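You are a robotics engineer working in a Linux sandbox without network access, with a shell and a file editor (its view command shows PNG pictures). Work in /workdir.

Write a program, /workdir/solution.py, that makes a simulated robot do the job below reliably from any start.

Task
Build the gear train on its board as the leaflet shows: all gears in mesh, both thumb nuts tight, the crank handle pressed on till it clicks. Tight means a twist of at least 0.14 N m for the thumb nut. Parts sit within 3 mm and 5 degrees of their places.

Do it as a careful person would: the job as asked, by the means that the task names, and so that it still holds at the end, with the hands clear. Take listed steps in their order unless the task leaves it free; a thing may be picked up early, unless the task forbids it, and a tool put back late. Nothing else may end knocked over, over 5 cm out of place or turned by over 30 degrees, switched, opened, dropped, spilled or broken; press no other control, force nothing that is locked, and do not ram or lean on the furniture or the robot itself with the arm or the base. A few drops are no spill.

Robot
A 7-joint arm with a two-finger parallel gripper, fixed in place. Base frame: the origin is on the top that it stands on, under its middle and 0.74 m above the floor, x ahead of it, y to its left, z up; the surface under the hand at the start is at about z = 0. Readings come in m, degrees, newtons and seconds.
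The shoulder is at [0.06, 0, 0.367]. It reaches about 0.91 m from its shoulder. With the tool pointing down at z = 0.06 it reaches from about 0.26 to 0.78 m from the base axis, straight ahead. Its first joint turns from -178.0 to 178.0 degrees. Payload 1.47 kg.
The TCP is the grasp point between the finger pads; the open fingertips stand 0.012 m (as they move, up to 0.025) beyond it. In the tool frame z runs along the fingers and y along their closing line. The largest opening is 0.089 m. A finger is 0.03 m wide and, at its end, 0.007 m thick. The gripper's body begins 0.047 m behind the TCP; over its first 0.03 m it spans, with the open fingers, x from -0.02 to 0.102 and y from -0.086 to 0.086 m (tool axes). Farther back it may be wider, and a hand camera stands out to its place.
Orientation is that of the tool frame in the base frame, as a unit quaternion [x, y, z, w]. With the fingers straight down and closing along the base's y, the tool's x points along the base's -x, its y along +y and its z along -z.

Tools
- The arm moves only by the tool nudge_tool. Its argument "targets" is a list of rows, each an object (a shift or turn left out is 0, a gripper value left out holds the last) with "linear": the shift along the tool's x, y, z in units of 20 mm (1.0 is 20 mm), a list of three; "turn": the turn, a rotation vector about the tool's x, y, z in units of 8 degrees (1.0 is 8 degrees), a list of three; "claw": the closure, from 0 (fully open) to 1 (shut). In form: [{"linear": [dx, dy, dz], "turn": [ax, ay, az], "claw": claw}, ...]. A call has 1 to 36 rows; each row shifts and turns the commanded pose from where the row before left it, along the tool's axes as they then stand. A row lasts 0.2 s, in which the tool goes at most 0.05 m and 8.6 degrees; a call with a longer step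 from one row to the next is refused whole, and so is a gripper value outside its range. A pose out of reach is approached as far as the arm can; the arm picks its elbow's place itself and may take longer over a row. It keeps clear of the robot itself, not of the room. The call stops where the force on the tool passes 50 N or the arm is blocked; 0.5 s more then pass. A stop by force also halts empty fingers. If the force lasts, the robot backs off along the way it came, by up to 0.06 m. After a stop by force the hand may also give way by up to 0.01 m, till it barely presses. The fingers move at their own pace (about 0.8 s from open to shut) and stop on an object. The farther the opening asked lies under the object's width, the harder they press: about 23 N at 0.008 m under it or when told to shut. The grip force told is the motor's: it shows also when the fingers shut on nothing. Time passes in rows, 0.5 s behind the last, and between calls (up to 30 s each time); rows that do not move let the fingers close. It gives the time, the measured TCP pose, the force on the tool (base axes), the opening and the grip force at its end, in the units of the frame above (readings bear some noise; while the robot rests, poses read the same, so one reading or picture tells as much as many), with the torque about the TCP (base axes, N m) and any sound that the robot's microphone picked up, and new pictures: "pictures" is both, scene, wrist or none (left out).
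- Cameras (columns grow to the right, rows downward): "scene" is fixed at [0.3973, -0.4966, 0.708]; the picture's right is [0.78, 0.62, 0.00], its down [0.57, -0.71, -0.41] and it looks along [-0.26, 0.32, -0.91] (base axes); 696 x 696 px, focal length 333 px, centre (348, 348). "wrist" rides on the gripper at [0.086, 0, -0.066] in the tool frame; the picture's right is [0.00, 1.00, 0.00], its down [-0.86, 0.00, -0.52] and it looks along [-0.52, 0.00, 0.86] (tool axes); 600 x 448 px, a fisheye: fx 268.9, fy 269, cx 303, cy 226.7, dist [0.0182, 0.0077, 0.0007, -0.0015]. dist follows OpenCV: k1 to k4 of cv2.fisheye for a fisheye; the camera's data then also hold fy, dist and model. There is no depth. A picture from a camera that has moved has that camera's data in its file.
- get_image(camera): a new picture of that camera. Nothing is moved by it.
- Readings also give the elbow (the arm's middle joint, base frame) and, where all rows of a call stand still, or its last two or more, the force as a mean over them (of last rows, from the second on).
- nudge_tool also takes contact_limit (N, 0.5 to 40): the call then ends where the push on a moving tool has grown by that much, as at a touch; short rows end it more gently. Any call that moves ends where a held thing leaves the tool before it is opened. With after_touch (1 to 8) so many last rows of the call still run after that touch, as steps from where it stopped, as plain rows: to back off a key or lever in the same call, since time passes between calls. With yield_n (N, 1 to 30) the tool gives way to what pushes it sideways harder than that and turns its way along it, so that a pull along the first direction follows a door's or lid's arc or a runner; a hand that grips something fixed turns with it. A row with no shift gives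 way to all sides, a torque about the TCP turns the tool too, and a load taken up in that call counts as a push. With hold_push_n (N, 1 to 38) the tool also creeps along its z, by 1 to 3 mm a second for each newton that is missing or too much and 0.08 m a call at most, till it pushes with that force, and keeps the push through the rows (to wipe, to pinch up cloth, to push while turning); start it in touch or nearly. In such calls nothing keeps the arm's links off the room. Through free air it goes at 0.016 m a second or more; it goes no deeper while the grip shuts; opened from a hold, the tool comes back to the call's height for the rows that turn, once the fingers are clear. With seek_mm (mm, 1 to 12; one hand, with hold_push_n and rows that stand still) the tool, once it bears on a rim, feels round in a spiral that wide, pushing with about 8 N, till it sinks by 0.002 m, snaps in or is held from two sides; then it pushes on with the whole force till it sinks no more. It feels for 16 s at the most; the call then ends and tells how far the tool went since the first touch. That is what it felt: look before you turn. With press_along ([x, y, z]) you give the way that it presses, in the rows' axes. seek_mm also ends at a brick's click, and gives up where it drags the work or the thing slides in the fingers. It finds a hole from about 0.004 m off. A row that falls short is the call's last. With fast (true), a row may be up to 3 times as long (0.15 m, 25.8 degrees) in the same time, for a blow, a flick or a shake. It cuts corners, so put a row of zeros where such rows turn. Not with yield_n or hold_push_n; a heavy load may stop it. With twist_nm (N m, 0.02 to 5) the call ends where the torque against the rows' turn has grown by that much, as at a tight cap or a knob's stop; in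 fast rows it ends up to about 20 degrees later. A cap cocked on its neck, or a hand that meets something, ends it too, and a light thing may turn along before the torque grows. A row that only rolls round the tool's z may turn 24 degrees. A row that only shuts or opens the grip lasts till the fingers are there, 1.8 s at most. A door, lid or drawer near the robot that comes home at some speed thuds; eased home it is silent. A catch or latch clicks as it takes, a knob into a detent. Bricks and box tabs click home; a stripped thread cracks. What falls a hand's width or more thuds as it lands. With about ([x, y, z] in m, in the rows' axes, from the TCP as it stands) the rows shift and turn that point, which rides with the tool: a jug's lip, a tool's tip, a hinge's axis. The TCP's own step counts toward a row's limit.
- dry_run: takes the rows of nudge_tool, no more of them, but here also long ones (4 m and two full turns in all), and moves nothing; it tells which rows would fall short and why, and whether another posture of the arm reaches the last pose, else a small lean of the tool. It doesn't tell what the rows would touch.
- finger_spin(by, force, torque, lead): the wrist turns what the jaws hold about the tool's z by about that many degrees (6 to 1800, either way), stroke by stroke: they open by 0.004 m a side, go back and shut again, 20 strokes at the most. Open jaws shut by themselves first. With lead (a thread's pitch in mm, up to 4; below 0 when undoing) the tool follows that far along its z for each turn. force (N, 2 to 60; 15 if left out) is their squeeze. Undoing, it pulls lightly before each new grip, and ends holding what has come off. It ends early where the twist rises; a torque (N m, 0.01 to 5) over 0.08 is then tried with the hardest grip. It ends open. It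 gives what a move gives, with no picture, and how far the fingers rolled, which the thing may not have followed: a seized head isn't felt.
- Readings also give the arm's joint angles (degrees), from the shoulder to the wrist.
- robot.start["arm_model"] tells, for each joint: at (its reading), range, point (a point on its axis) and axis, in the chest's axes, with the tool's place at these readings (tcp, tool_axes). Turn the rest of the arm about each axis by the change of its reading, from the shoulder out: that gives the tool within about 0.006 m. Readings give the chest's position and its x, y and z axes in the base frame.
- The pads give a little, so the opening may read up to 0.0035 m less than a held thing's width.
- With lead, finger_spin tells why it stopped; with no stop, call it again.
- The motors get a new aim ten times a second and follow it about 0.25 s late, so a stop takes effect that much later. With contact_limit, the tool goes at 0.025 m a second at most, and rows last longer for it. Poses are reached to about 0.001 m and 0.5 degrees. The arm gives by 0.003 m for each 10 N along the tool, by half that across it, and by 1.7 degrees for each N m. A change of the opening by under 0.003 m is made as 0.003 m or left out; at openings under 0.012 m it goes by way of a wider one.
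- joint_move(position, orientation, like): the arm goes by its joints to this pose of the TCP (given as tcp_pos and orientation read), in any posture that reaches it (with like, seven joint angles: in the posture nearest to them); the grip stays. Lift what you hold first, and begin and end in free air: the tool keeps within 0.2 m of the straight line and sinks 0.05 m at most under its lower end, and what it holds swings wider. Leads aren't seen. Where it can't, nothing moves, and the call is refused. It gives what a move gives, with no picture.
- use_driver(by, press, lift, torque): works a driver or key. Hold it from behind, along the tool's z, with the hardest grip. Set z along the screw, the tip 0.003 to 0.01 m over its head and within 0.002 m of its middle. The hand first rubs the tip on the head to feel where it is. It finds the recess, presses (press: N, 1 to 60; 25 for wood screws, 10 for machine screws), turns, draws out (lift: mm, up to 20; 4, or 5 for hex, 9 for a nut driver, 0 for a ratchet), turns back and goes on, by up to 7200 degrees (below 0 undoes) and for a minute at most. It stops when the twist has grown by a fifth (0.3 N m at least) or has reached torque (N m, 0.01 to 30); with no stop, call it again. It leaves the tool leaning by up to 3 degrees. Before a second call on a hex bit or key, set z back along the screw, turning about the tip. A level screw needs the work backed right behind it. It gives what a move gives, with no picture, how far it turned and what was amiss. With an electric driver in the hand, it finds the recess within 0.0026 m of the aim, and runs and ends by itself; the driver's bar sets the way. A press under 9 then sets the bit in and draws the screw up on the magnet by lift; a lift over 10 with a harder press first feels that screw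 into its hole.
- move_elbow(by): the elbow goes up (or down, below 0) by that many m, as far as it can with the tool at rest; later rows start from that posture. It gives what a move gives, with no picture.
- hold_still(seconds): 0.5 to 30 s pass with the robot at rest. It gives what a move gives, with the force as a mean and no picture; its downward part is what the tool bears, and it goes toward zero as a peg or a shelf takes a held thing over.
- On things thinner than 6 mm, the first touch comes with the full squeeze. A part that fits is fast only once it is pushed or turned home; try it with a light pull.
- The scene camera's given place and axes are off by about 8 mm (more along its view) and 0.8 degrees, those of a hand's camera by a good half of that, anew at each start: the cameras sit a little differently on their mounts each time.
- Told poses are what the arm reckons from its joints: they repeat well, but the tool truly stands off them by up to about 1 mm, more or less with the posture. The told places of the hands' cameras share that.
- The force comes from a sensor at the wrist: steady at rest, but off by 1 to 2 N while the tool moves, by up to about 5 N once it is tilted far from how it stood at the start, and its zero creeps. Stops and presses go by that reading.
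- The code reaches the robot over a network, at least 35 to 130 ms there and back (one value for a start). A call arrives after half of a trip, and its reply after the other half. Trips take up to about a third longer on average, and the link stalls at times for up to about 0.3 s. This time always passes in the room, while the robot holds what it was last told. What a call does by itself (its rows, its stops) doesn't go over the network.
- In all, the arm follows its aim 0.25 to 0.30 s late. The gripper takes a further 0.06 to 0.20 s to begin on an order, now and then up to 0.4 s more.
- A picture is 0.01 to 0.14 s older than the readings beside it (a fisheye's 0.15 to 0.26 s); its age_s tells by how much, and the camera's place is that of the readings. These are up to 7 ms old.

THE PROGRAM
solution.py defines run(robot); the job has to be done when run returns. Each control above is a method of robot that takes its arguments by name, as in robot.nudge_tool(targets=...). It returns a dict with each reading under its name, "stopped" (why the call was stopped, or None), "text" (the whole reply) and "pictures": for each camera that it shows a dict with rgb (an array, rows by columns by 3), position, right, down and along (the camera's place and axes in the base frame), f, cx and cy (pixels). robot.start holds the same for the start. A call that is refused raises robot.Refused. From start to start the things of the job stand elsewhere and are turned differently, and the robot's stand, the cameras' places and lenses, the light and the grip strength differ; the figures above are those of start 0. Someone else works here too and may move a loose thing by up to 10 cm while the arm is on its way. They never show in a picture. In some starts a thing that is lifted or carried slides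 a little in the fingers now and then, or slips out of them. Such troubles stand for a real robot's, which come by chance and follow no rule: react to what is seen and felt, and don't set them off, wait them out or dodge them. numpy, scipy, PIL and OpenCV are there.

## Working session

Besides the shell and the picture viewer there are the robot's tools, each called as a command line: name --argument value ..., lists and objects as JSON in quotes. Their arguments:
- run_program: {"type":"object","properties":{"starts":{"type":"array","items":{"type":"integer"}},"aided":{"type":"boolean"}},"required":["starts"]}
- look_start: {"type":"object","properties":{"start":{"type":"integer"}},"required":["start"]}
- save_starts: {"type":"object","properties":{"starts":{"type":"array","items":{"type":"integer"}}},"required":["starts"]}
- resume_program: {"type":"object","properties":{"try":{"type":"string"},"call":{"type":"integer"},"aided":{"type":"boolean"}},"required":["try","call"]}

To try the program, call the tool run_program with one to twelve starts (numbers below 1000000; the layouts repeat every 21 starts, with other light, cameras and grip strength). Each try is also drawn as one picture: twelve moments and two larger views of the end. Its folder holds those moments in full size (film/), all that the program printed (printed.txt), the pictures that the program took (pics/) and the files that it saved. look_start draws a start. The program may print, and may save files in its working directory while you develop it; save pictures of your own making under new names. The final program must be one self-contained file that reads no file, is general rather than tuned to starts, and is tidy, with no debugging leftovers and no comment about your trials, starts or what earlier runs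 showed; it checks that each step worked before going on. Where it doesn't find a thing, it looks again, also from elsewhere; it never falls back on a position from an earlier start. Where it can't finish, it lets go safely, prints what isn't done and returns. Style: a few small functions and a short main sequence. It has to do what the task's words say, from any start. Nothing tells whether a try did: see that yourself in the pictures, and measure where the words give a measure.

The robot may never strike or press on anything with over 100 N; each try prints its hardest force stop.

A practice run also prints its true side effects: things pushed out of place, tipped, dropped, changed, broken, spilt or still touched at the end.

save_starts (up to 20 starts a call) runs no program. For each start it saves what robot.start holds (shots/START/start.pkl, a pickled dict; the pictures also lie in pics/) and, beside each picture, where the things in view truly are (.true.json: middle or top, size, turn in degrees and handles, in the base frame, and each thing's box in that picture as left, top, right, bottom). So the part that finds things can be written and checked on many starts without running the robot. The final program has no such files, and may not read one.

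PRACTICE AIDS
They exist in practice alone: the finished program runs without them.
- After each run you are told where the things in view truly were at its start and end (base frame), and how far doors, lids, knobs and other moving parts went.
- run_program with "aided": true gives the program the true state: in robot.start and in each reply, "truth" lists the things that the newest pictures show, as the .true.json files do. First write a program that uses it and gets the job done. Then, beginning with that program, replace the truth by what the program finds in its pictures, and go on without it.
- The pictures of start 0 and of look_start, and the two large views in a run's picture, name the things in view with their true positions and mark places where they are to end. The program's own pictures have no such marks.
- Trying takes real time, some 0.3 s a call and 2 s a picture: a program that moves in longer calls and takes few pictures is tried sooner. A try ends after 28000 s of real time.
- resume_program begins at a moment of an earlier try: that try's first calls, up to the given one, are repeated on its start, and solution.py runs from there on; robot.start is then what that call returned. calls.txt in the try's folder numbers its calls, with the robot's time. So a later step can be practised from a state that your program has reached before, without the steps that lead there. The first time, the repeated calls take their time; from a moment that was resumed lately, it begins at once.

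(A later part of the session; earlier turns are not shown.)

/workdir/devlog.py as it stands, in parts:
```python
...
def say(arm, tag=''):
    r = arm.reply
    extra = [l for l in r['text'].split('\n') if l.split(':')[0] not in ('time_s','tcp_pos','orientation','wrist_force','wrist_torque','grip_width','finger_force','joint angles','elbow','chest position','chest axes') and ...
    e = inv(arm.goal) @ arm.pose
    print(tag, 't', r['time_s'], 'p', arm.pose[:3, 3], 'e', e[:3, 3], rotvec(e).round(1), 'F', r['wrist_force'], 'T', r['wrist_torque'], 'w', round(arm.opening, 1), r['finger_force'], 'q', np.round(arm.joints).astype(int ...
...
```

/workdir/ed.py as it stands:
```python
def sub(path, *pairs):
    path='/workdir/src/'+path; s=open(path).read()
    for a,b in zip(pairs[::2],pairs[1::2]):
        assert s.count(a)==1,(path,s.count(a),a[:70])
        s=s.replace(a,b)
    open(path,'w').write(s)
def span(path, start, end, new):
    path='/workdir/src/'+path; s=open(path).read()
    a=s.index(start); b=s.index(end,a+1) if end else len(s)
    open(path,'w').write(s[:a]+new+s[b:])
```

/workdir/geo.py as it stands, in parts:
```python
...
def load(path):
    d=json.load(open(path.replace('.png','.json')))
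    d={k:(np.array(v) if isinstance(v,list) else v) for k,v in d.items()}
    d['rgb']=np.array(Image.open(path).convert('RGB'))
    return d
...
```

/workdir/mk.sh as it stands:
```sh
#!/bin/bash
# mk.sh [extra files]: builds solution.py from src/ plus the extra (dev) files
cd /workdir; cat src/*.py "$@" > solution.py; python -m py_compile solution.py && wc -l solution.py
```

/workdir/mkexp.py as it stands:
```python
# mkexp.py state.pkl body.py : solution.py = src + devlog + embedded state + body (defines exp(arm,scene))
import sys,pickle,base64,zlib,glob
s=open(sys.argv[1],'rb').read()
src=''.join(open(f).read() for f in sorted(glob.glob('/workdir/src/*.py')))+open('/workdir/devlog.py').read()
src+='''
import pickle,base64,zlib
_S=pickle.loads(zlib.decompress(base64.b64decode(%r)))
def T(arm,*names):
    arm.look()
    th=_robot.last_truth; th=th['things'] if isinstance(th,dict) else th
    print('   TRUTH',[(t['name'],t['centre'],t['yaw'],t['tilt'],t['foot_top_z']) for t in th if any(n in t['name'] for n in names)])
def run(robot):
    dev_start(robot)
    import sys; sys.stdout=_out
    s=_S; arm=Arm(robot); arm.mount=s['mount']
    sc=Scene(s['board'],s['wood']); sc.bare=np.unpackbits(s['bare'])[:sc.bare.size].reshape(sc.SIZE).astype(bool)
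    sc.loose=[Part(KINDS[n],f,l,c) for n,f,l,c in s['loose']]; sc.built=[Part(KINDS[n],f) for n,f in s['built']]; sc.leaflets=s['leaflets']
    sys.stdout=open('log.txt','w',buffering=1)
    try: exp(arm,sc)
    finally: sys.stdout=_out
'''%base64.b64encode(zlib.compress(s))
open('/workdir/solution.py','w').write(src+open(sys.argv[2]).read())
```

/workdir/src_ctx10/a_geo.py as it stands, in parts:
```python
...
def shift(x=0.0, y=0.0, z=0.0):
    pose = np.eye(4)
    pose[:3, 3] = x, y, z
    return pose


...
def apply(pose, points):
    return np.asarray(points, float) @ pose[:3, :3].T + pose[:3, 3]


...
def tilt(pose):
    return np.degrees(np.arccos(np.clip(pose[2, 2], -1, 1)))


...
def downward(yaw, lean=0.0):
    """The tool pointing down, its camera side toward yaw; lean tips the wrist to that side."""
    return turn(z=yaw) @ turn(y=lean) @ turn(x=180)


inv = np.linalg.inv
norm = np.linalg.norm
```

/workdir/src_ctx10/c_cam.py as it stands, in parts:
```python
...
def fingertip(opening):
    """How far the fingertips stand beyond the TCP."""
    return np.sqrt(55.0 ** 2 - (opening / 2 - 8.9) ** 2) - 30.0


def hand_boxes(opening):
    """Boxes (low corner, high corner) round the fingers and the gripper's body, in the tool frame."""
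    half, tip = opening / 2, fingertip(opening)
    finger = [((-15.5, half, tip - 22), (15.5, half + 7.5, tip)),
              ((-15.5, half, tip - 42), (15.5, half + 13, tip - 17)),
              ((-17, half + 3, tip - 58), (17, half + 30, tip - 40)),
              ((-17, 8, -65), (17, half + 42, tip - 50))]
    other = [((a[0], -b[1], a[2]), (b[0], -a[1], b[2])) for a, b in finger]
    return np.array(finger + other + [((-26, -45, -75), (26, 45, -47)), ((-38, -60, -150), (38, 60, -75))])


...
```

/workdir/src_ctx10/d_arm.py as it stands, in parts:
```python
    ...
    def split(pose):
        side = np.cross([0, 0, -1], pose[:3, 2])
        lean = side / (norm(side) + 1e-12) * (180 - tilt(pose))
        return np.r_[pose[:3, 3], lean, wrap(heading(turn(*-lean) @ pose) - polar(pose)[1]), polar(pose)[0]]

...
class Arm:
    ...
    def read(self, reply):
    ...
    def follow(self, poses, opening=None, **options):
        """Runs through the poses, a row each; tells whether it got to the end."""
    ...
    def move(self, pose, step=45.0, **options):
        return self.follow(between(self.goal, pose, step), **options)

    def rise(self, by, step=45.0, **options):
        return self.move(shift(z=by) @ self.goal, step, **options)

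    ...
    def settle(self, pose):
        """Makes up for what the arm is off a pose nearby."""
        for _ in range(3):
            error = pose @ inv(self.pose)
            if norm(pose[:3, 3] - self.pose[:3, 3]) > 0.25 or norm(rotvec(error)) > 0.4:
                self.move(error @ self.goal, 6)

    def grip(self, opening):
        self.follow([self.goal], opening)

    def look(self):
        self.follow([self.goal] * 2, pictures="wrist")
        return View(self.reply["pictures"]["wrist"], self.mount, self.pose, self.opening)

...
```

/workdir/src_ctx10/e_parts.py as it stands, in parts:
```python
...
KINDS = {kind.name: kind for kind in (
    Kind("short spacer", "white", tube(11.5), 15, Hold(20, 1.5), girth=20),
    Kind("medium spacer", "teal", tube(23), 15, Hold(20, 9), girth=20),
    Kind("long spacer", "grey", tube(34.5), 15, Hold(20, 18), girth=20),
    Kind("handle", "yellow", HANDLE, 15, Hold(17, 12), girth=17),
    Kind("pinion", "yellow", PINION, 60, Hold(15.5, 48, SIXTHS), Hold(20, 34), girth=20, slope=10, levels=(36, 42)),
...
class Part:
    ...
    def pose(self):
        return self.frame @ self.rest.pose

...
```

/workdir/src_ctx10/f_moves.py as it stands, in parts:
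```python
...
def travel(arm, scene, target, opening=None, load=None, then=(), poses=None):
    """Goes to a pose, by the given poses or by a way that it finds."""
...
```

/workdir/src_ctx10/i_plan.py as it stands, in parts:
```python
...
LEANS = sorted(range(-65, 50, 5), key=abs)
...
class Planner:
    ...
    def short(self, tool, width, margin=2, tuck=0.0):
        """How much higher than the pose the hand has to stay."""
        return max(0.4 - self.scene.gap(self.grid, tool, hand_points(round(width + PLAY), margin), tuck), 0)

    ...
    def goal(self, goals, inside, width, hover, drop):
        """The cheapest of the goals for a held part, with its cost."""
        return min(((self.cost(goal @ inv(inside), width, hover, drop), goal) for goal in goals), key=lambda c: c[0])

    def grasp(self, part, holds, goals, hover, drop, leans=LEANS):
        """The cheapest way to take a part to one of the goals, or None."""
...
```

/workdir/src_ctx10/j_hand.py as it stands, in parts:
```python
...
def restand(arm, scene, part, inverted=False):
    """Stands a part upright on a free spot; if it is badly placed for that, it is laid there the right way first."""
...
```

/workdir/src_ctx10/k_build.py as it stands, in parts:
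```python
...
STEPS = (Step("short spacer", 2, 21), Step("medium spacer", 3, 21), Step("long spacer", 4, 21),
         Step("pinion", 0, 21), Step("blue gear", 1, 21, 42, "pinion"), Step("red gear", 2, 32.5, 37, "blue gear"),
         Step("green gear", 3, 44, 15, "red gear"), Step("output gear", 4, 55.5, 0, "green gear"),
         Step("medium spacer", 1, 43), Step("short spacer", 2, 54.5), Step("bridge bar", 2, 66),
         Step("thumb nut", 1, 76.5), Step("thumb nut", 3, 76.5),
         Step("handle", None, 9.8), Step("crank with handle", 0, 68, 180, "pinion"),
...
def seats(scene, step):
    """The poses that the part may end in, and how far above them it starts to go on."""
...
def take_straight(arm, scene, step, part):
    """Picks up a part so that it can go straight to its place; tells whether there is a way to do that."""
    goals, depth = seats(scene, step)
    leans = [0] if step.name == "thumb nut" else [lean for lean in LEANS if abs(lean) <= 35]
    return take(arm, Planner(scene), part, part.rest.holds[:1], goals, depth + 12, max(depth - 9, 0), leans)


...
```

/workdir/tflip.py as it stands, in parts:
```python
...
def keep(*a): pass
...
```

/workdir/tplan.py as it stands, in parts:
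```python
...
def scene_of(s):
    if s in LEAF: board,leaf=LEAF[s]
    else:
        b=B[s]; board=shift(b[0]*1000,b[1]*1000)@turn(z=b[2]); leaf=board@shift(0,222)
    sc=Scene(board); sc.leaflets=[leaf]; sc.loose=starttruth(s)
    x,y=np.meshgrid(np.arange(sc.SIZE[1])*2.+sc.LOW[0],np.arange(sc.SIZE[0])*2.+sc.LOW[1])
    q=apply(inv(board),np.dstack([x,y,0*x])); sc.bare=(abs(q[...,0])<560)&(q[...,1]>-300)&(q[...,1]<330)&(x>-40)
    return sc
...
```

```bash
cd /workdir && cp final_046.py solution.py; awk '/STEP bridge bar 2 0/,/STEP thumb nut 1 0/' runs/049_start165/log.txt | cut -c1-400; grep -n "stops so far" runs/049_start165/log.txt | head -2 | cut -c1-400; echo; awk '/STEP bridge bar 2 0/,/STEP thumb nut 1 0/' runs/044_start144/log.txt | cut -c1-400 | head -20
```

```text
STEP bridge bar 2 0 t 546.0
  located bridge bar 0 score 0.49 share 0.89 [318.44 -78.62   4.74] 144.83735777216998
      -> x_053_near
    grasp cost 30 (0, -18, 22)
    BUMP t 558.4 p [318.8 -78.5  35.1] e [-1.28  2.13  9.77] [ 0.1  0.2 -0.1] F [-0.2, 0.7, -0.1] T [-0.11, -0.02, 0.01] w 33.2 0.0 q [-16, 18, 3, 166, 13, -5, 8] | stops so far: 1, the hardest at 50 N / stopped in row 6: the force on the tool passed its limit at 50 N (the readings are from after the stop); the commanded pose is now the measured one
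    pick stopped t 558.4 p [318.8 -78.5  35.1] e [0. 0. 0.] [ 0. -0.  0.] F [-0.2, 0.7, -0.1] T [-0.11, -0.02, 0.01] w 33.2 0.0 q [-16, 18, 3, 166, 13, -5, 8] | stops so far: 1, the hardest at 50 N / stopped in row 6: the force on the tool passed its limit at 50 N (the readings are from after the stop); the commanded pose is now the measured one
Setback: something is in the way of the bridge bar
    t 559.2 p [318.7 -78.7  41.5] e [ 0.26 -0.08  0.04] [ 0.1 -0.  -0.2] F [-0.1, 0.6, -0.3] T [-0.09, -0.01, 0.01] w 33.2 0.0 q [-16, 16, 2, 166, 13, -2, 8] | stops so far: 1, the hardest at 50 N
STEP bridge bar 2 1 t 559.2
    elbow [-41.  -3.  33. 175.  43.   4. -54.] [-41.  -3.  33. 175.  43.   4. -54.] [-0.17  0.79  0.21]
  located bridge bar 0 score 0.51 share 0.28 [320.83 -76.07   4.85] 148.73893635278446
      -> x_054_near
    elbow [-49. -38.  37. 173.  33.  39.  -1.] [-32. -34.  14. 174.  10.  34.  14.] [0.24 0.87 0.24]
  located bridge bar 0 score 0.62 share 0.92 [318.01 -77.95   4.73] 145.0382192482995
      -> x_056_near
    grasp cost 260 None
    grasp cost 31 (0, 152, 22)
    pick stopped t 587.1 p [319. -78.  35.] e [-0.  0.  0.] [-0. -0.  0.] F [-0.1, 0.5, 0.0] T [-0.09, -0.02, 0.01] w 32.8 0.0 q [-17, 18, -1, 166, -3, -4, -150] | stops so far: 1, the hardest at 50 N / stopped in row 5: the force on the tool changed by as much as was asked; the commanded pose now lies on the row's line, as far along as the tool got
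Setback: something is in the way of the bridge bar
    t 587.9 p [317.6 -77.7  40.8] e [ 0.47 -0.11  0.73] [ 0.3  0.4 -0. ] F [0.0, 0.9, -0.3] T [-0.14, 0.0, 0.01] w 32.8 0.0 q [-17, 16, -1, 166, -3, -2, -149] | stops so far: 1, the hardest at 50 N
STEP bridge bar 2 2 t 587.9
  located bridge bar 0 score 0.51 share 0.21 [322.05 -78.46   4.83] 149.40281117229057
      -> x_057_near
  located bridge bar 0 score 0.62 share 0.88 [317.94 -78.03   4.73] 144.93452608063308
      -> x_058_near
    grasp cost 260 None
    grasp cost 47 (0, -23, 22)
    gripped t 613.8 p [276.1 -48.2  26.4] e [ 0.32 -0.68  0.07] [-0.  -0.1  0.1] F [0.1, 0.8, -0.2] T [-0.13, 0.01, 0.01] w 22.0 23.7 q [-21, 21, 14, 173, 20, -14, 8] | mean force: [0.06, 0.83, -0.16] / stops so far: 1, the hardest at 50 N
    lowered to -0.3, left 0.2 t 622.7 p [ 365.8 -271.3   26.5] e [ 0.09 -0.3  -0.27] [-0.4 -0.1  0.3] F [0.1, 0.4, 1.2] T [-0.11, 0.0, 0.02] w 22.0 24.0 q [-28, 31, -10, 138, 23, 12, -13] | stops so far: 1, the hardest at 50 N
  located bridge bar 0 score 0.83 share 0.86 [ 402.12 -308.69    4.72] 134.8629572748137
      -> x_059_near
    grasp cost 3 (0, -3, 22)
    gripped t 636.4 p [ 402.6 -309.5   26.2] e [0.22 0.14 1.23] [-0.4 -0.4 -0.1] F [0.1, 0.8, -0.2] T [-0.13, 0.02, 0.02] w 22.0 24.1 q [-28, 36, -12, 127, 21, 19, -12] | mean force: [0.03, 0.79, -0.27] / stops so far: 1, the hardest at 50 N
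    in hand [0.87 0.76 0.72 0.41 0.73 0.3  0.27 0.19] [0.36 0.44 0.24] [ 0.06 -0.07 -0.05] 
      -> x_060_held
    board 0.79 [ 0.28 -0.06 -0.08]
    lowered to 81.0, left -0.6 t 648.4 p [396.8 -28.9 106.9] e [ 0.2  -0.81  1.4 ] [-0.3 -0.3  0.2] F [0.0, 0.8, -0.6] T [-0.12, 0.01, 0.02] w 22.0 24.0 q [10, 6, -14, 156, 4, 20, 38] | stops so far: 1, the hardest at 50 N
    lowered to 78.0, left 0.4 t 649.2 p [396.7 -28.8 104.9] e [ 0.06 -0.81  1.01] [-0.3 -0.3  0.2] F [0.1, 0.8, -0.6] T [-0.13, 0.02, 0.02] w 22.0 23.8 q [10, 6, -14, 156, 4, 19, 37] | stops so far: 1, the hardest at 50 N
    lowered to 66.0, left -0.1 t 652.4 p [397.1 -29.   92.4] e [ 0.49 -0.95  1.11] [-0.3 -0.3  0.2] F [0.0, 0.3, 1.3] T [-0.1, 0.01, 0.04] w 22.0 24.4 q [10, 9, -13, 155, 7, 16, 35] | stops so far: 1, the hardest at 50 N
    board 0.63 [ 0.28 -0.11 -0.31]
  inspected bridge bar share 0.79 [0.05 0.01 0.08] yaw -179.9 
      -> x_061_seat
STEP thumb nut 1 0 t 660.9
160:    BUMP t 558.4 p [318.8 -78.5  35.1] e [-1.28  2.13  9.77] [ 0.1  0.2 -0.1] F [-0.2, 0.7, -0.1] T [-0.11, -0.02, 0.01] w 33.2 0.0 q [-16, 18, 3, 166, 13, -5, 8] | stops so far: 1, the hardest at 50 N / stopped in row 6: the force on the tool passed its limit at 50 N (the readings are from after the stop); the commanded pose is now the measured one
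161:    pick stopped t 558.4 p [318.8 -78.5  35.1] e [0. 0. 0.] [ 0. -0.  0.] F [-0.2, 0.7, -0.1] T [-0.11, -0.02, 0.01] w 33.2 0.0 q [-16, 18, 3, 166, 13, -5, 8] | stops so far: 1, the hardest at 50 N / stopped in row 6: the force on the tool passed its limit at 50 N (the readings are from after the stop); the commanded pose is now the measured one

STEP bridge bar 2 0 t 677.5
  located bridge bar 0 score 0.64 share 0.25 [319.83 -75.86   4.8 ] 148.72141316700623
      -> x_063_near
  located bridge bar 0 score 0.67 share 0.89 [318.03 -77.74   4.75] 144.8062105284011
      -> x_064_near
    grasp cost 30 (0, -18, 22)
    pick stopped t 699.8 p [317.3 -77.1  35. ] e [0. 0. 0.] [-0.  0.  0.] F [-0.6, -0.2, 0.1] T [0.03, -0.09, -0.03] w 32.9 0.1 q [17, 22, -16, 158, 77, 6, -41] | stopped in row 5: the force on the tool changed by as much as was asked; the commanded pose now lies on the row's line, as far along as the tool got
Setback: something is in the way of the bridge bar
    t 700.6 p [318.1 -77.6  41.5] e [-0.02 -0.15  0.05] [-0.4  0.1  0.1] F [-0.6, -0.3, -0.4] T [0.05, -0.09, -0.02] w 32.9 0.0 q [19, 20, -19, 159, 72, 6, -35] | 
STEP bridge bar 2 1 t 700.6
    elbow [ 90.  22. -88. 170.  79.  22. -78.] [ 92.  12. -92. 171.  70.  13. -72.] [ 0.33 -0.07 -0.35]
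  located bridge bar 0 score 0.67 share 0.36 [319.99 -75.13   4.81] 148.7191712667663
      -> x_065_near
    grasp cost 260 None
    grasp cost 47 (0, -19, 22)
    elbow [ 59.  26. -47. 164.  97.  18. -51.] [ 52.  23. -41. 164.  96.  14. -52.] [ 0.48 -0.13 -0.09]
    gripped t 718.0 p [275.6 -47.9  25.8] e [ 0.48 -0.12  0.71] [-0.5  0.   0. ] F [-0.3, 0.1, 1.0] T [0.01, -0.03, -0.03] w 22.0 28.2 q [50, 29, -38, 161, 102, 18, -56] | mean force: [-0.32, -0.03, 0.53]
  unwind [ 51.1  24.2 -39.7 163.2  98.2  15.2 -53.2] True
    elbow [ 25.  51. -60. 134.  75.  44. -46.] [-15.  28. -21. 139.  31.  18. -19.] [ 1.12 -0.   -1.32]
    lowered to -0.3, left 0.7 t 733.3 p [ 365.4 -270.7   26. ] e [ 0.05 -0.21 -1.99] [-0.1  0.2  0. ] F [-1.2, 0.4, 3.2] T [0.01, -0.1, -0.02] w 22.0 28.1 q [-19, 32, -16, 137, 35, 15, -22] | 
```

```bash
cd /workdir && python ov.py 049_start165 53 56 && cat ov.py | head -30
```

```text
# ov.py run n1 n2 ... : overlays of kept pictures
exec(open('/workdir/dev.py').read())
def kept(run,n):
    p=glob.glob(f'/workdir/runs/{run}/x_{int(n):03d}_*.png')[0]
    v=loadview(p); d=json.load(open(p[:-3]+'json')); v.pose=np.array(d['pose']); v.name=os.path.basename(p)[2:-4]
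    w=d.get('what'); v.what=w and [KINDS[w[0]]]+[np.array(x) for x in w[1:]]
    return v
if __name__=='__main__':
    ims=[]
    for n in sys.argv[2:]:
        v=kept(sys.argv[1],n)
        if not v.what: ims.append(Image.fromarray(v.lens['rgb']).resize((400,300))); continue
        sh=v.what[0].shape; c=v.project(apply(v.what[1],sh.middle))
        half=int(max(40,1.25*np.abs(v.project(apply(v.what[1],sh.rims[:,:3]))-c).max())); sc=max(1,round(180/half))
        ims.append(overlay(v,[],c,half,sc,v.name).resize((360,360)))
        for p in v.what[1:]: ims.append(overlay(v,[(sh,p)],c,half,sc,v.name).resize((360,360)))
    tile(ims,'/workdir/v/a.png',int(os.environ.get('C',3)))
```

View /workdir/runs/049_start165/x_053_near.png

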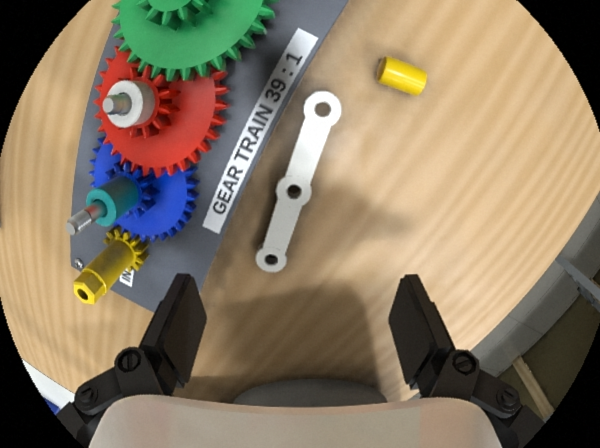

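```bash
cd /workdir && awk '$2>550 && $2<560' runs/049_start165/calls.txt; ls runs/049_start165/state_05*; cat > e15.py <<'E'
def probe(arm,sc,x,y,yaw,w):
    top=shift(x,y,48)@downward(yaw)
    arm.move(shift(*arm.goal[:2,3],48)@arm.goal@inv(shift(*arm.goal[:3,3]))@np.eye(4) if False else shift(z=48-arm.goal[2,3])@arm.goal,3)
    arm.move(top,5); arm.grip(w); arm.settle(top); arm.follow([arm.goal]*3)
    F0,T0=np.array(arm.reply['wrist_force']),np.array(arm.reply['wrist_torque'])
    arm.rise(-22,0.5,contact_limit=3)
    z=arm.pose[2,3]
    if arm.reply['stopped']:
        for _ in range(3):
            arm.rise(-0.7,0.7); arm.follow([arm.goal]*3)
            F,T=np.array(arm.reply['wrist_force'])-F0,np.array(arm.reply['wrist_torque'])-T0
            if norm(F)>8: break
        R=sc.board[:3,:3].T
        print('  touch z %.1f'%z,'F',R@F,'T',R@T,'r',R@np.cross(F,T)/(F@F)*1000,'tcp',apply(inv(sc.board),arm.pose[:3,3]),'w',arm.opening)
    else: print('  free',apply(inv(sc.board),arm.pose[:3,3]),arm.opening)
def exp(arm,sc):
    say(arm,'start')
    probe(arm,sc,318.4,-78.4,-35,33)
    keep(arm.look(),'touch')
    probe(arm,sc,317.0,-79.8,-35,33)
    probe(arm,sc,315.6,-81.2,-35,33)
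    probe(arm,sc,318.4,-78.4,-35,29)
    arm.rise(40)
E
python mkexp.py runs/049_start165/state_0546.pkl e15.py
```

```text
333 550.7 s nudge_tool
334 551.3 s dry_run
335 554.3 s nudge_tool
336 555.1 s nudge_tool
337 556.0 s nudge_tool
338 556.8 s nudge_tool
339 558.4 s nudge_tool
340 559.2 s nudge_tool
341 559.4 s dry_run
runs/049_start165/state_0508.pkl
runs/049_start165/state_0546.pkl
runs/049_start165/state_0559.pkl
runs/049_start165/state_0587.pkl
```

resume_program --try "049_start165" --call 338

```text
start 165: the program ran to its end; ended at 636 s after 53 calls; force stops 0; side effects: none; picture: runs/050_start165/film.png
truly, at the start (base frame, m): drive pinion middle [0.573, -0.055, 0.029], turned 100.0 degrees; double gear middle [0.085, 0.4, 0.011], turned -19.0 degrees; double gear middle [0.19, 0.142, 0.011], turned -9.0 degrees; double gear middle [0.27, 0.272, 0.011], turned 118.0 degrees; output gear middle [0.469, 0.045, 0.012], turned -27.0 degrees; short spacer middle [0.712, -0.252, 0.006], turned 4.0 degrees; short spacer middle [0.422, -0.261, 0.006], turned -59.0 degrees; medium spacer middle [0.592, -0.194, 0.012], turned 179.0 degrees; medium spacer middle [0.352, -0.305, 0.012], turned 98.0 degrees; long spacer middle [0.615, -0.263, 0.017], turned -176.0 degrees; bridge bar middle [0.318, -0.078, 0.005], turned -35.0 degrees; hand crank middle [0.732, -0.185, 0.011], turned -90.0 degrees; output pointer middle [0.762, -0.334, 0.005], turned -81.0 degrees; thumb nut middle [0.64, -0.317, 0.007], turned -179.0 degrees; thumb nut middle [0.656, -0.425, 0.007], turned 172.0 degrees; crank handle middle [0.371, -0.158, 0.009], turned -120.0 degrees
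truly, at the end (base frame, m): drive pinion middle [0.321, 0.046, 0.05], turned 134.0 degrees; double gear middle [0.359, 0.009, 0.032], turned -122.0 degrees; double gear middle [0.396, -0.028, 0.043], turned -68.0 degrees; double gear middle [0.433, -0.065, 0.055], turned 30.0 degrees; output gear middle [0.47, -0.103, 0.068], turned -45.0 degrees; short spacer middle [0.396, -0.028, 0.06], turned 4.0 degrees; medium spacer middle [0.358, 0.009, 0.055], turned 179.0 degrees; bridge bar middle [0.318, -0.078, 0.005], turned -35.0 degrees; hand crank middle [0.732, -0.185, 0.011], turned -90.0 degrees; thumb nut middle [0.64, -0.317, 0.007], turned -179.0 degrees; crank handle middle [0.371, -0.158, 0.009], turned -120.0 degrees; gear train leaflet middle [0.601, 0.173, 0.133], turned -48.0 degrees
```

```bash
cd /workdir && cp final_046.py solution.py; cut -c1-260 runs/050_start165/log.txt; ls runs/050_start165 runs/050_start165/film
```

```text
start t 556.8 p [318.2 -79.1  41.6] e [-0. -0. -0.] [ 0. -0.  0.] F [-0.1, 0.7, -0.1] T [-0.11, 0.0, 0.02] w 33.2 0.1 q [-15, 16, 2, 166, 13, -3, 8] | 
  touch z 35.1 F [-1.63 -0.78  6.3 ] T [0.14 0.03 0.04] r [-4.87 22.27  1.49] tcp [-20.07 -89.98  34.9 ] w 33.2
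  touch z 34.6 F [-0.99 -1.41  6.  ] T [0.11 0.08 0.04] r [-14.5   18.44   1.95] tcp [-19.79 -92.25  34.4 ] w 33.2
  free [-19.5 -93.8  26.3] 33.2
  touch z 35.3 F [-1.49 -0.92  6.2 ] T [0.15 0.04 0.02] r [-5.72 22.91  2.02] tcp [-19.71 -89.06  35.1 ] w 29.2
runs/050_start165:
calls.txt
film
film.png
log.txt
pics
printed.txt
solution.py
x_001_touch.json
x_001_touch.png

runs/050_start165/film:
00_0s.png
01_24s.png
02_61s.png
03_83s.png
04_107s.png
05_139s.png
06_201s.png
07_254s.png
08_316s.png
09_398s.png
10_546s.png
11_636s.png
```

```bash
cd /workdir && python - <<'E'
from PIL import Image
a=Image.open('runs/050_start165/x_001_touch.png'); b=Image.open('runs/049_start165/x_056_near.png'); c=Image.open('runs/049_start165/x_058_near.png'); d=Image.open('runs/049_start165/x_054_near.png')
m=Image.new('RGB',(1200,896)); m.paste(a,(0,0)); m.paste(b,(600,0)); m.paste(c,(0,448)); m.paste(d,(600,448)); m.save('v/b.png')
E
```

```text
(no output)
```

View /workdir/v/b.png

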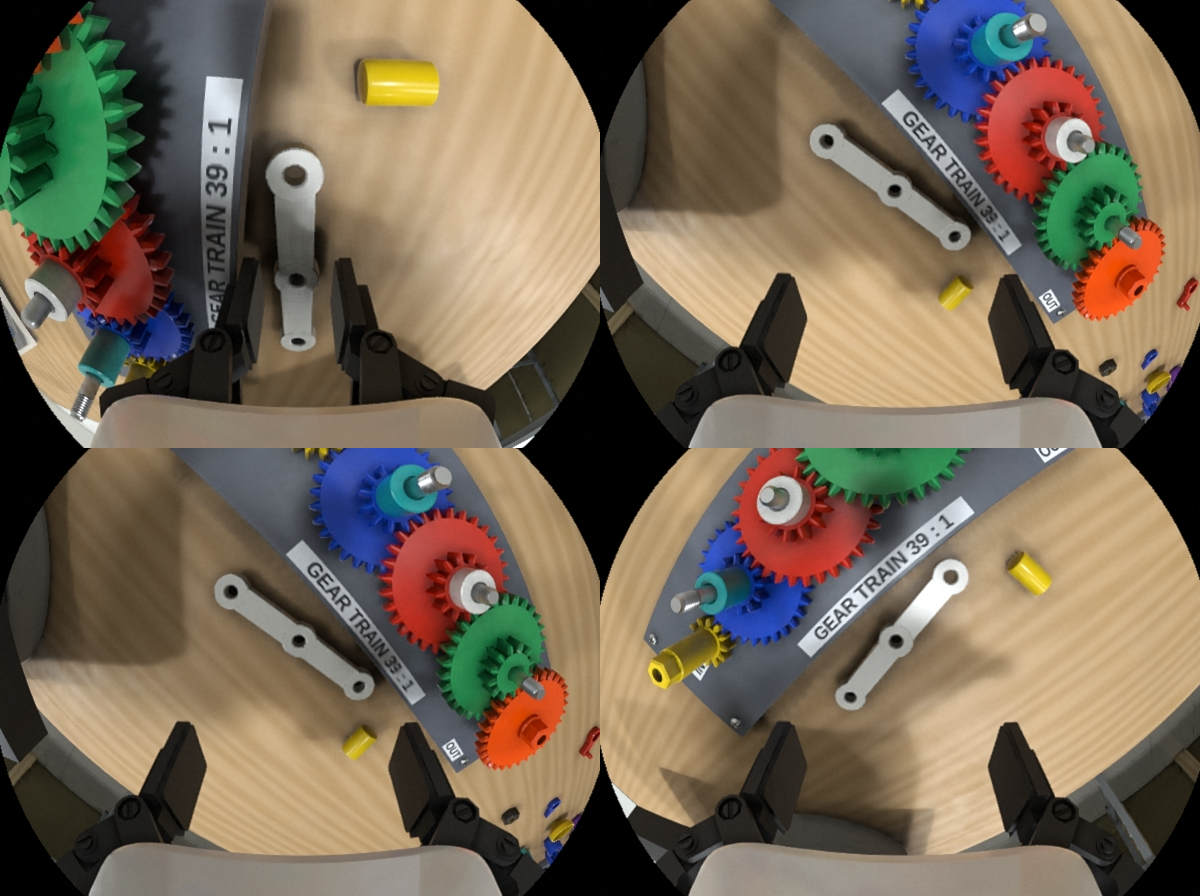

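```bash
cd /workdir && python - <<'E'
from PIL import Image, ImageOps
a=Image.open('runs/050_start165/x_001_touch.png').crop((170,0,330,330)).resize((480,990),Image.LANCZOS)
d=Image.open('runs/049_start165/x_054_near.png').crop((70,190,250,320)).resize((720,520),Image.LANCZOS)
c=Image.open('runs/049_start165/x_058_near.png').crop((380,230,530,340)).resize((640,470),Image.LANCZOS)
m=Image.new('RGB',(1200,990)); 
g=lambda im: im.point(lambda v:int(255*(v/255)**0.7))
m.paste(g(a),(0,0)); m.paste(g(d),(480,0)); m.paste(g(c),(480,520)); m.save('v/b.png')
E
python - <<'E'
import json,glob
for f in glob.glob('/workdir/shots/18/pics/*scene*.true.json')+glob.glob('/workdir/shots/18/*scene*.true.json'):
    t=json.load(open(f)); t=t['things'] if isinstance(t,dict) else t
    print([ (x['name']) for x in t]); print([x for x in t if 'board' in x['name'] or 'leaf' in x['name']])
E
```

```text
['drive pinion', 'double gear', 'double gear', 'double gear', 'output gear', 'short spacer', 'short spacer', 'medium spacer', 'medium spacer', 'long spacer', 'bridge bar', 'hand crank', 'output pointer', 'thumb nut', 'thumb nut', 'crank handle']
[]
```

View /workdir/v/b.png

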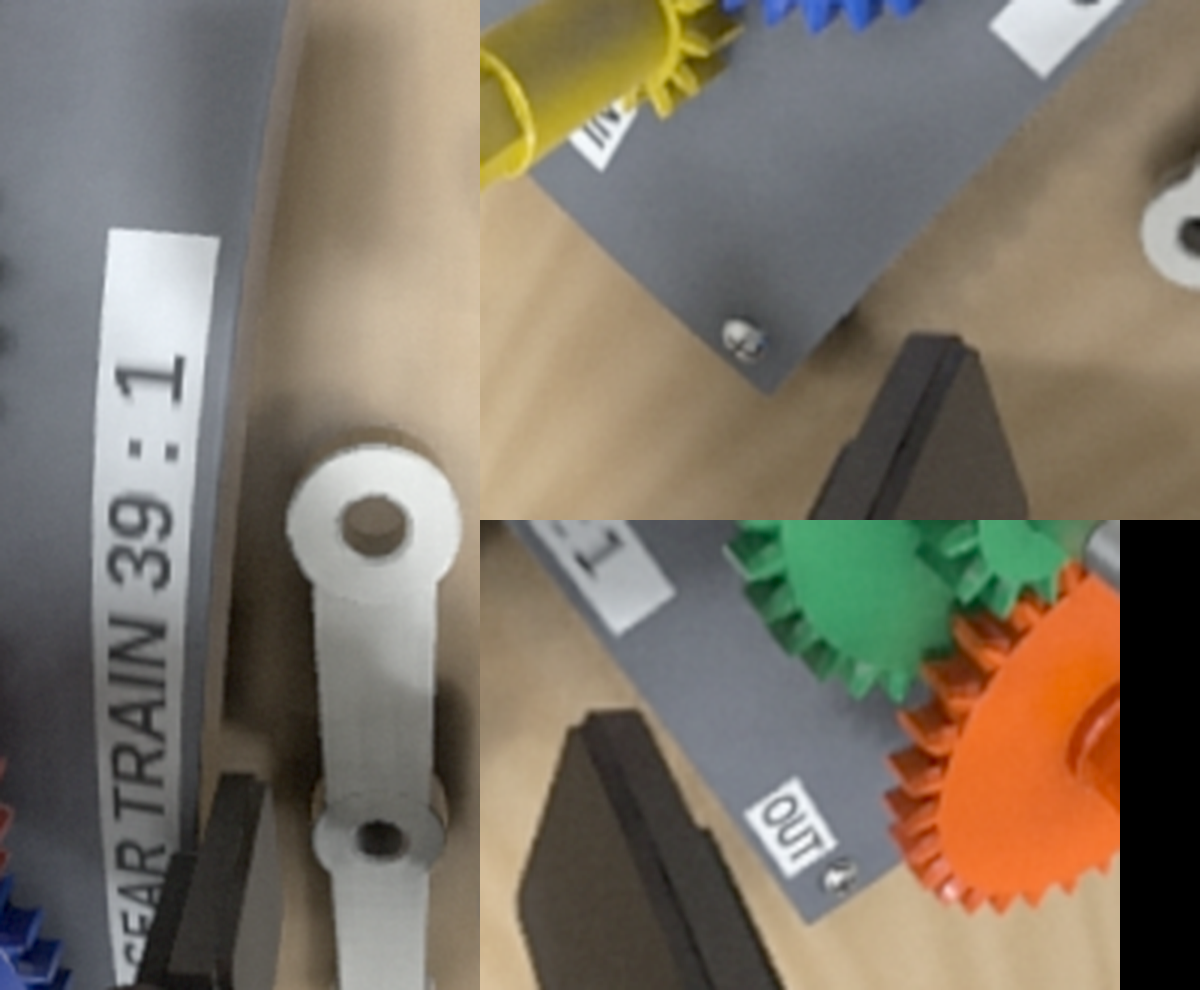

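```bash
cd /workdir && cat > e15.py <<'E'
def probe(arm,sc,x,y,yaw,w):
    top=sc.board@shift(x,y,47)@downward(yaw)
    arm.rise(47-arm.goal[2,3],5)
    arm.move(top,5); arm.settle(top)
    arm.rise(-21,0.6,contact_limit=3)
    print('  touch' if arm.reply['stopped'] else '  free ',yaw,apply(inv(sc.board),arm.pose[:3,3]),'w %.1f'%arm.opening,'tip z %.1f'%(arm.pose[2,3]-fingertip(arm.opening)))
def exp(arm,sc):
    arm.rise(100)
    travel(arm,sc,sc.board@shift(-140,82,80)@downward(0),33)
    for y in (82,85,87,89,91,93,95,97): probe(arm,sc,-140,y,0,33)
    arm.rise(60)
    travel(arm,sc,sc.board@shift(-140,75,80)@downward(90),33)
    for y in (74,76,78,80,82,84): probe(arm,sc,-140,y,90,33)
    arm.rise(40)
E
python mkexp.py runs/049_start165/state_0546.pkl e15.py
```

```text
(no output)
```

resume_program --try "049_start165" --call 338

```text
start 165: the program ran to its end; ended at 706 s after 85 calls; force stops 0; side effects: none; picture: runs/051_start165/film.png
truly, at the start (base frame, m): drive pinion middle [0.573, -0.055, 0.029], turned 100.0 degrees; double gear middle [0.085, 0.4, 0.011], turned -19.0 degrees; double gear middle [0.19, 0.142, 0.011], turned -9.0 degrees; double gear middle [0.27, 0.272, 0.011], turned 118.0 degrees; output gear middle [0.469, 0.045, 0.012], turned -27.0 degrees; short spacer middle [0.712, -0.252, 0.006], turned 4.0 degrees; short spacer middle [0.422, -0.261, 0.006], turned -59.0 degrees; medium spacer middle [0.592, -0.194, 0.012], turned 179.0 degrees; medium spacer middle [0.352, -0.305, 0.012], turned 98.0 degrees; long spacer middle [0.615, -0.263, 0.017], turned -176.0 degrees; bridge bar middle [0.318, -0.078, 0.005], turned -35.0 degrees; hand crank middle [0.732, -0.185, 0.011], turned -90.0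 degrees; output pointer middle [0.762, -0.334, 0.005], turned -81.0 degrees; thumb nut middle [0.64, -0.317, 0.007], turned -179.0 degrees; thumb nut middle [0.656, -0.425, 0.007], turned 172.0 degrees; crank handle middle [0.371, -0.158, 0.009], turned -120.0 degrees
truly, at the end (base frame, m): drive pinion middle [0.321, 0.046, 0.05], turned 134.0 degrees; double gear middle [0.359, 0.009, 0.032], turned -122.0 degrees; double gear middle [0.396, -0.028, 0.043], turned -68.0 degrees; double gear middle [0.433, -0.065, 0.055], turned 30.0 degrees; output gear middle [0.47, -0.103, 0.068], turned -45.0 degrees; short spacer middle [0.396, -0.028, 0.06], turned 4.0 degrees; medium spacer middle [0.358, 0.009, 0.055], turned 179.0 degrees; medium spacer middle [0.433, -0.066, 0.033], turned 131.0 degrees; long spacer middle [0.47, -0.103, 0.038], turned -158.0 degrees; bridge bar middle [0.318, -0.078, 0.005], turned -35.0 degrees; hand crank middle [0.732, -0.185, 0.011], turned -90.0 degrees; crank handle middle [0.371, -0.158, 0.009], turned -120.0 degrees; gear train leaflet middle [0.601, 0.173, 0.133], turned -48.0 degrees
```

```bash
cd /workdir && cp final_046.py solution.py; cut -c1-260 runs/051_start165/log.txt
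```

```text
  touch 0 [-139.36   81.75   42.7 ] w 33.2 tip z 18.2
  touch 0 [-139.28   86.07   41.6 ] w 32.8 tip z 17.1
  touch 0 [-139.     87.34   35.  ] w 33.2 tip z 10.5
  touch 0 [-139.28   88.61   35.1 ] w 33.2 tip z 10.6
  touch 0 [-139.85   90.87   35.  ] w 33.2 tip z 10.5
  touch 0 [-140.2    92.92   35.1 ] w 33.2 tip z 10.6
  free  0 [-140.62   94.9    25.4 ] w 33.2 tip z 0.9
  free  0 [-139.77   96.6    26.5 ] w 33.2 tip z 2.0
  touch 90 [-139.36   73.97   42.5 ] w 33.2 tip z 18.0
  touch 90 [-140.35   75.39   42.9 ] w 33.2 tip z 18.4
  free  90 [-139.99   78.43   25.8 ] w 33.2 tip z 1.3
  free  90 [-139.57   80.27   26.2 ] w 33.2 tip z 1.7
  free  90 [-139.92   82.32   26.4 ] w 33.2 tip z 1.9
  free  90 [-139.36   84.16   27.1 ] w 33.2 tip z 2.6
```

```bash
cd /workdir; cat tplan.py; cat theld.py | head -30; nproc
```

```text
exec(open('/workdir/dev.py').read())
import io, contextlib
B=pickle.load(open('/workdir/boards.pkl','rb'))
LEAF={}
if os.path.exists('/workdir/leaflets.pkl'): LEAF=pickle.load(open('/workdir/leaflets.pkl','rb'))
def scene_of(s):
    if s in LEAF: board,leaf=LEAF[s]
    else:
        b=B[s]; board=shift(b[0]*1000,b[1]*1000)@turn(z=b[2]); leaf=board@shift(0,222)
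    sc=Scene(board); sc.leaflets=[leaf]; sc.loose=starttruth(s)
    x,y=np.meshgrid(np.arange(sc.SIZE[1])*2.+sc.LOW[0],np.arange(sc.SIZE[0])*2.+sc.LOW[1])
    q=apply(inv(board),np.dstack([x,y,0*x])); sc.bare=(abs(q[...,0])<560)&(q[...,1]>-300)&(q[...,1]<330)&(x>-40)
    return sc
if __name__=='__main__':
  print(B[0])
  for s in map(int,sys.argv[1:]) if sys.argv[1:] else range(21):
    sc=scene_of(s); out=[]
    def pick(arm,scene,part,grasp): out.append('lean%d roll%d w%g'%(180-tilt(grasp.tool),wrap(heading(grasp.tool)-polar(grasp.tool)[1]),grasp.width))
    def set_down(arm,scene,frames,lying=False): out.append('relay' if lying else 'stand')
    res=[]
    for step in STEPS:
        part=[p for p in sc.loose if p.kind.name==step.name][0]; out.clear()
        f=io.StringIO()
        with contextlib.redirect_stdout(f):
            g=not part.lying and straight_grasp(sc,step,part)
            if not g:
                try: restand(None,sc,part)
                except Trouble: out.append('FAIL')
        c=int(f.getvalue().strip().split('\n')[-1].split()[2])
        if not g or c>45: res.append('%s@r%d c%d %s'%(step.name,polar(part.frame)[0],c,' '.join(out) if not g else 'straight lean%d roll%d'%(180-tilt(g.tool),wrap(heading(g.tool)-polar(g.tool)[1]))))
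        sc.loose.remove(part); sc.built.append(Part(part.kind,seats(sc,step)[0][0]))
    print(s,'*'*(s in LEAF),' | '.join(res),flush=True)
__name__='x'
exec(open('/workdir/ov.py').read())
import re, io, contextlib
def say(*a): pass
def keep(*a): pass
def dev_truth(*a): return ''
cases=[]
for run in sorted(os.listdir('runs')):
    if run<'016' or not os.path.exists(f'runs/{run}/log.txt'): continue
    L=open(f'runs/{run}/log.txt').read().split('\n')
    for a,b in zip(L,L[1:]):
        m=re.search(r'in hand.*TRUE-fit \[([^]]*)\] tilt (\d+)',a)
        if m and '_held' in b: cases.append((run,int(re.search(r'x_(\d+)',b).group(1)),np.array(m.group(1).split(),float),int(m.group(2))))
cases=[c for c in cases if not sys.argv[1:] or c[0][:3] in sys.argv[1:]]
W={k.name:k.rests[0].holds[0].width for k in KINDS.values()}
R=[]
for run,n,T,tl in cases:
    v=kept(run,n); kind,prior,fit_=v.what
    true=apply(inv(v.tool)@fit_,kind.shape.middle)+T
    h=Held(kind,inv(v.tool)@prior,W[kind.name])
    with contextlib.redirect_stdout(io.StringIO()): h.measure(v)
    e=true-apply(h.inside,kind.shape.middle); moved=true-apply(inv(v.tool)@prior,kind.shape.middle)
    R.append(e)
    if norm(e-T)>0.3 or norm(e[[0,2]])>1.3: print(run,n,kind.name,'moved',moved.round(1),'old',T,'new',e.round(1),'tilt',tl,round(tilt(v.tool@h.inside)))
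R=np.array(R); print(len(R),'mean',R.mean(0),'rms',np.sqrt((R**2).mean(0)),'old rms',np.sqrt(np.mean([c[2]**2 for c in cases],0)))
2
```

```bash
cd /workdir && cat > tplan2.py <<'E'
import sys
NEW=sys.argv[1]; sys.argv=sys.argv[:1]+sys.argv[2:]
__name__='x'
exec(open('/workdir/tplan.py').read())
_hb=hand_boxes
def hand_boxes(opening):
    b=_hb(opening).copy()
    if NEW=='new':
        b[1,1,1]+=3.5; b[5,0,1]-=3.5; b[1,1,2]+=9.5; b[5,1,2]+=9.5
    return b
for s in map(int,sys.argv[1:]) if sys.argv[1:] else range(21):
    sc=scene_of(s); out=[]
    def take(arm,planner,part,holds,goals,hover,drop,leans=LEANS):
        f=io.StringIO()
        with contextlib.redirect_stdout(f): g=planner.grasp(part,holds,goals,hover,drop,leans)
        if g:
            c,goal=planner.goal(goals,g.inside,g.width,hover,drop)
            out.append('c%s lean%d w%g short%.1f'%(f.getvalue().split()[2],180.5-tilt(g.tool),g.width,planner.short(goal@inv(g.inside),g.width)))
        return bool(g)
    def set_down(arm,scene,frames,lying=False): out.append('relay' if lying else 'stand')
    for step in STEPS:
        name='crank' if step.name=='crank with handle' else step.name
        part=[p for p in sc.loose if p.kind.name==name][0]; out.clear()
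        if step.name=='crank with handle':
            sc.loose.remove(part); part=Part(KINDS[step.name],part.frame); sc.loose.append(part)
        step=step._replace(mate=next((p for p in sc.built+sc.loose if p.kind.name==(step.mate or step.name=='handle' and 'crank')),None))
        if part.lying or not take_straight(None,sc,step,part):
            try: restand(None,sc,part)
            except Trouble: out.append('FAIL')
        print(s,step.name,step.shaft,'|',' '.join(out),flush=True)
        sc.loose=[p for p in sc.loose if p is not part]
        if step.name!='handle': sc.built.append(Part(part.kind,seats(sc,step)[0][0]))
E
(OMP_NUM_THREADS=1 python tplan2.py old > v/plan_old.txt 2>&1 & OMP_NUM_THREADS=1 python tplan2.py new > v/plan_new.txt 2>&1; wait); head -17 v/plan_new.txt; wc -l v/plan_*.txt; paste -d'#' v/plan_old.txt v/plan_new.txt | awk -F'#' '$1!=$2{sub(/.*\|/,"",$2); print $1" ==>"$2}'
```

```text
0 short spacer 2 | c1 lean0 w20 short0.0
0 medium spacer 3 | c1 lean0 w20 short0.0
0 long spacer 4 | c2 lean0 w20 short0.0
0 pinion 0 | c8 lean5 w15.5 short0.0
0 blue gear 1 | c4 lean0 w33.3 short0.0
0 red gear 2 | c52 lean30 w33.3 short8.6
0 green gear 3 | c3 lean0 w33.3 short0.0
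0 output gear 4 | c4 lean0 w15.5 short0.0
0 medium spacer 1 | c3 lean0 w20 short0.0
0 short spacer 2 | c4 lean0 w20 short0.0
0 bridge bar 2 | c7 lean0 w22 short0.0
0 thumb nut 1 | c5 lean0 w25.5 short0.0
0 thumb nut 3 | c3 lean0 w25.5 short0.0
0 handle None | c64 lean25 w17 short2.7 stand
0 crank with handle 0 | c24 lean10 w25 short0.0
0 pointer 4 | c12 lean0 w25 short0.0
1 short spacer 2 | c3 lean0 w20 short0.0
  444 v/plan_new.txt
  444 v/plan_old.txt
  888 total
0 red gear 2 | c48 lean35 w33.3 short0.0 ==> c52 lean30 w33.3 short8.6
0 medium spacer 1 | c2 lean0 w20 short0.0 ==> c3 lean0 w20 short0.0
1 short spacer 2 | c2 lean0 w20 short0.0 ==> c3 lean0 w20 short0.0
1 output gear 4 | c3 lean0 w15.5 short0.0 ==> c4 lean0 w15.5 short0.0
1 medium spacer 1 | c1 lean0 w20 short0.0 ==> c3 lean0 w20 short0.0
2 pinion 0 | c1 lean0 w15.5 short0.0 ==> c3 lean0 w15.5 short0.0
4 medium spacer 1 | c1 lean0 w20 short0.0 ==> c2 lean0 w20 short0.0
5 bridge bar 2 | c4 lean0 w22 short0.0 ==> c10 lean5 w22 short0.0
5 crank with handle 0 | c33 lean0 w25 short0.0 ==> c63 lean30 w25 short0.0
6 medium spacer 3 | c70 lean30 w20 short0.0 ==> c94 lean20 w20 short0.0
6 red gear 2 | c46 lean35 w33.3 short0.0 ==> c52 lean35 w33.3 short0.0
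6 output gear 4 | c2 lean0 w15.5 short0.0 ==> c3 lean0 w15.5 short0.0
8 short spacer 2 | c10 lean0 w20 short0.0 ==> c11 lean0 w20 short0.0
9 medium spacer 1 | c6 lean5 w20 short0.0 ==> c7 lean5 w20 short0.0
9 short spacer 2 | c2 lean0 w20 short0.0 ==> c4 lean0 w20 short0.0
10 thumb nut 1 | c2 lean0 w25.5 short0.0 ==> c6 lean0 w25.5 short0.0
11 medium spacer 1 | c2 lean0 w20 short0.0 ==> c3 lean0 w20 short0.0
12 red gear 2 | c41 lean30 w33.3 short0.0 ==> c46 lean30 w33.3 short0.0
13 medium spacer 1 | c1 lean0 w20 short0.0 ==> c2 lean0 w20 short0.0
14 red gear 2 | c62 lean35 w33.3 short7.5 ==> c62 lean10 w33.3 short0.0
14 medium spacer 1 | c2 lean0 w20 short0.0 ==> c3 lean0 w20 short0.0
15 medium spacer 1 | c6 lean5 w20 short0.0 ==> c9 lean5 w20 short0.0
16 medium spacer 1 | c2 lean0 w20 short0.0 ==> c3 lean0 w20 short0.0
16 thumb nut 1 | c1 lean0 w25.5 short0.0 ==> c7 lean0 w25.5 short0.0
17 short spacer 2 | c1 lean0 w20 short0.0 ==> c4 lean0 w20 short0.0
17 medium spacer 1 | c2 lean0 w20 short0.0 ==> c3 lean0 w20 short0.0
18 bridge bar 2 | c30 lean0 w22 short0.0 ==> c38 lean0 w22 short0.0 stand
19 short spacer 2 | c1 lean0 w20 short0.0 ==> c2 lean0 w20 short0.0
20 medium spacer 3 | c1 lean0 w20 short0.0 ==> c5 lean0 w20 short0.0
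20 green gear 3 | c2 lean0 w33.3 short0.0 ==> c3 lean0 w33.3 short0.0
20 medium spacer 1 | c1 lean0 w20 short0.0 ==> c5 lean0 w20 short0.0
```

```bash
cd /workdir && grep -c FAIL v/plan_old.txt v/plan_new.txt; grep -v "^[0-9]" v/plan_new.txt | sort | uniq -c | sort -rn | head -5 | cut -c1-200; grep "^[0-9]" v/plan_new.txt | wc -l;  diff <(grep "^[0-9]" v/plan_old.txt) <(grep "^[0-9]" v/plan_new.txt) | grep -c '^>'; grep FAIL v/plan_new.txt; grep "^6 \|^14 \|^15 " v/plan_new.txt | grep -v " c[0-9] "
```

```text
v/plan_old.txt:0
v/plan_new.txt:0
     37     grasp cost 260 None
      2     grasp cost 80 (60, 104, 17)
      2     grasp cost 79 (60, 74, 17)
      2     grasp cost 76 (60, 44, 17)
      1     grasp cost 93 (30, 143, 17)
336
31
6 medium spacer 3 | c94 lean20 w20 short0.0
6 red gear 2 | c52 lean35 w33.3 short0.0
6 medium spacer 1 | c13 lean10 w20 short0.0
6 crank with handle 0 | c26 lean20 w25 short0.0
6 pointer 4 | c13 lean5 w25 short0.0
14 red gear 2 | c62 lean10 w33.3 short0.0
14 bridge bar 2 | c10 lean0 w22 short0.0
14 crank with handle 0 | c66 lean20 w17 short0.0 stand
14 pointer 4 | c18 lean0 w25 short0.0
15 short spacer 2 | c23 lean10 w20 short0.0
15 blue gear 1 | c10 lean5 w33.3 short0.0
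15 thumb nut 1 | c23 lean0 w25.5 short0.0
15 handle None | c78 lean25 w17 short1.9 stand
15 crank with handle 0 | c58 lean20 w25 short0.0
15 pointer 4 | c13 lean0 w25 short0.0
```

```bash
cd /workdir && OMP_NUM_THREADS=1 timeout 250 python theld.py 030 035 2>&1 | tail -1; python - <<'E'
from ed import *
sub('c_cam.py','((-15.5, half, tip - 42), (15.5, half + 13, tip - 17)),','((-15.5, half, tip - 42), (15.5, half + 15.5, tip - 7.5)),')
E
OMP_NUM_THREADS=1 timeout 250 python theld.py 030 035 2>&1 | tail -1; grep -n -A9 "def hand_boxes" src/c_cam.py
```

```text
248 mean [-0.36  0.17  0.1 ] rms [1.02 0.69 1.6 ] old rms [1.03 0.69 1.56]
248 mean [-0.36  0.17  0.1 ] rms [1.02 0.69 1.6 ] old rms [1.03 0.69 1.56]
11:def hand_boxes(opening):
12-    """Boxes (low corner, high corner) round the fingers and the gripper's body, in the tool frame."""
13-    half, tip = opening / 2, fingertip(opening)
14-    finger = [((-15.5, half, tip - 22), (15.5, half + 7.5, tip)),
15-              ((-15.5, half, tip - 42), (15.5, half + 15.5, tip - 7.5)),
16-              ((-17, half + 3, tip - 58), (17, half + 30, tip - 40)),
17-              ((-17, 8, -65), (17, half + 42, tip - 50))]
18-    other = [((a[0], -b[1], a[2]), (b[0], -a[1], b[2])) for a, b in finger]
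19-    return np.array(finger + other + [((-26, -45, -75), (26, 45, -47)), ((-38, -60, -150), (38, 60, -75))])
20-
```

```bash
cd /workdir && ./mk.sh devlog.py
```

```text
1801 solution.py
```

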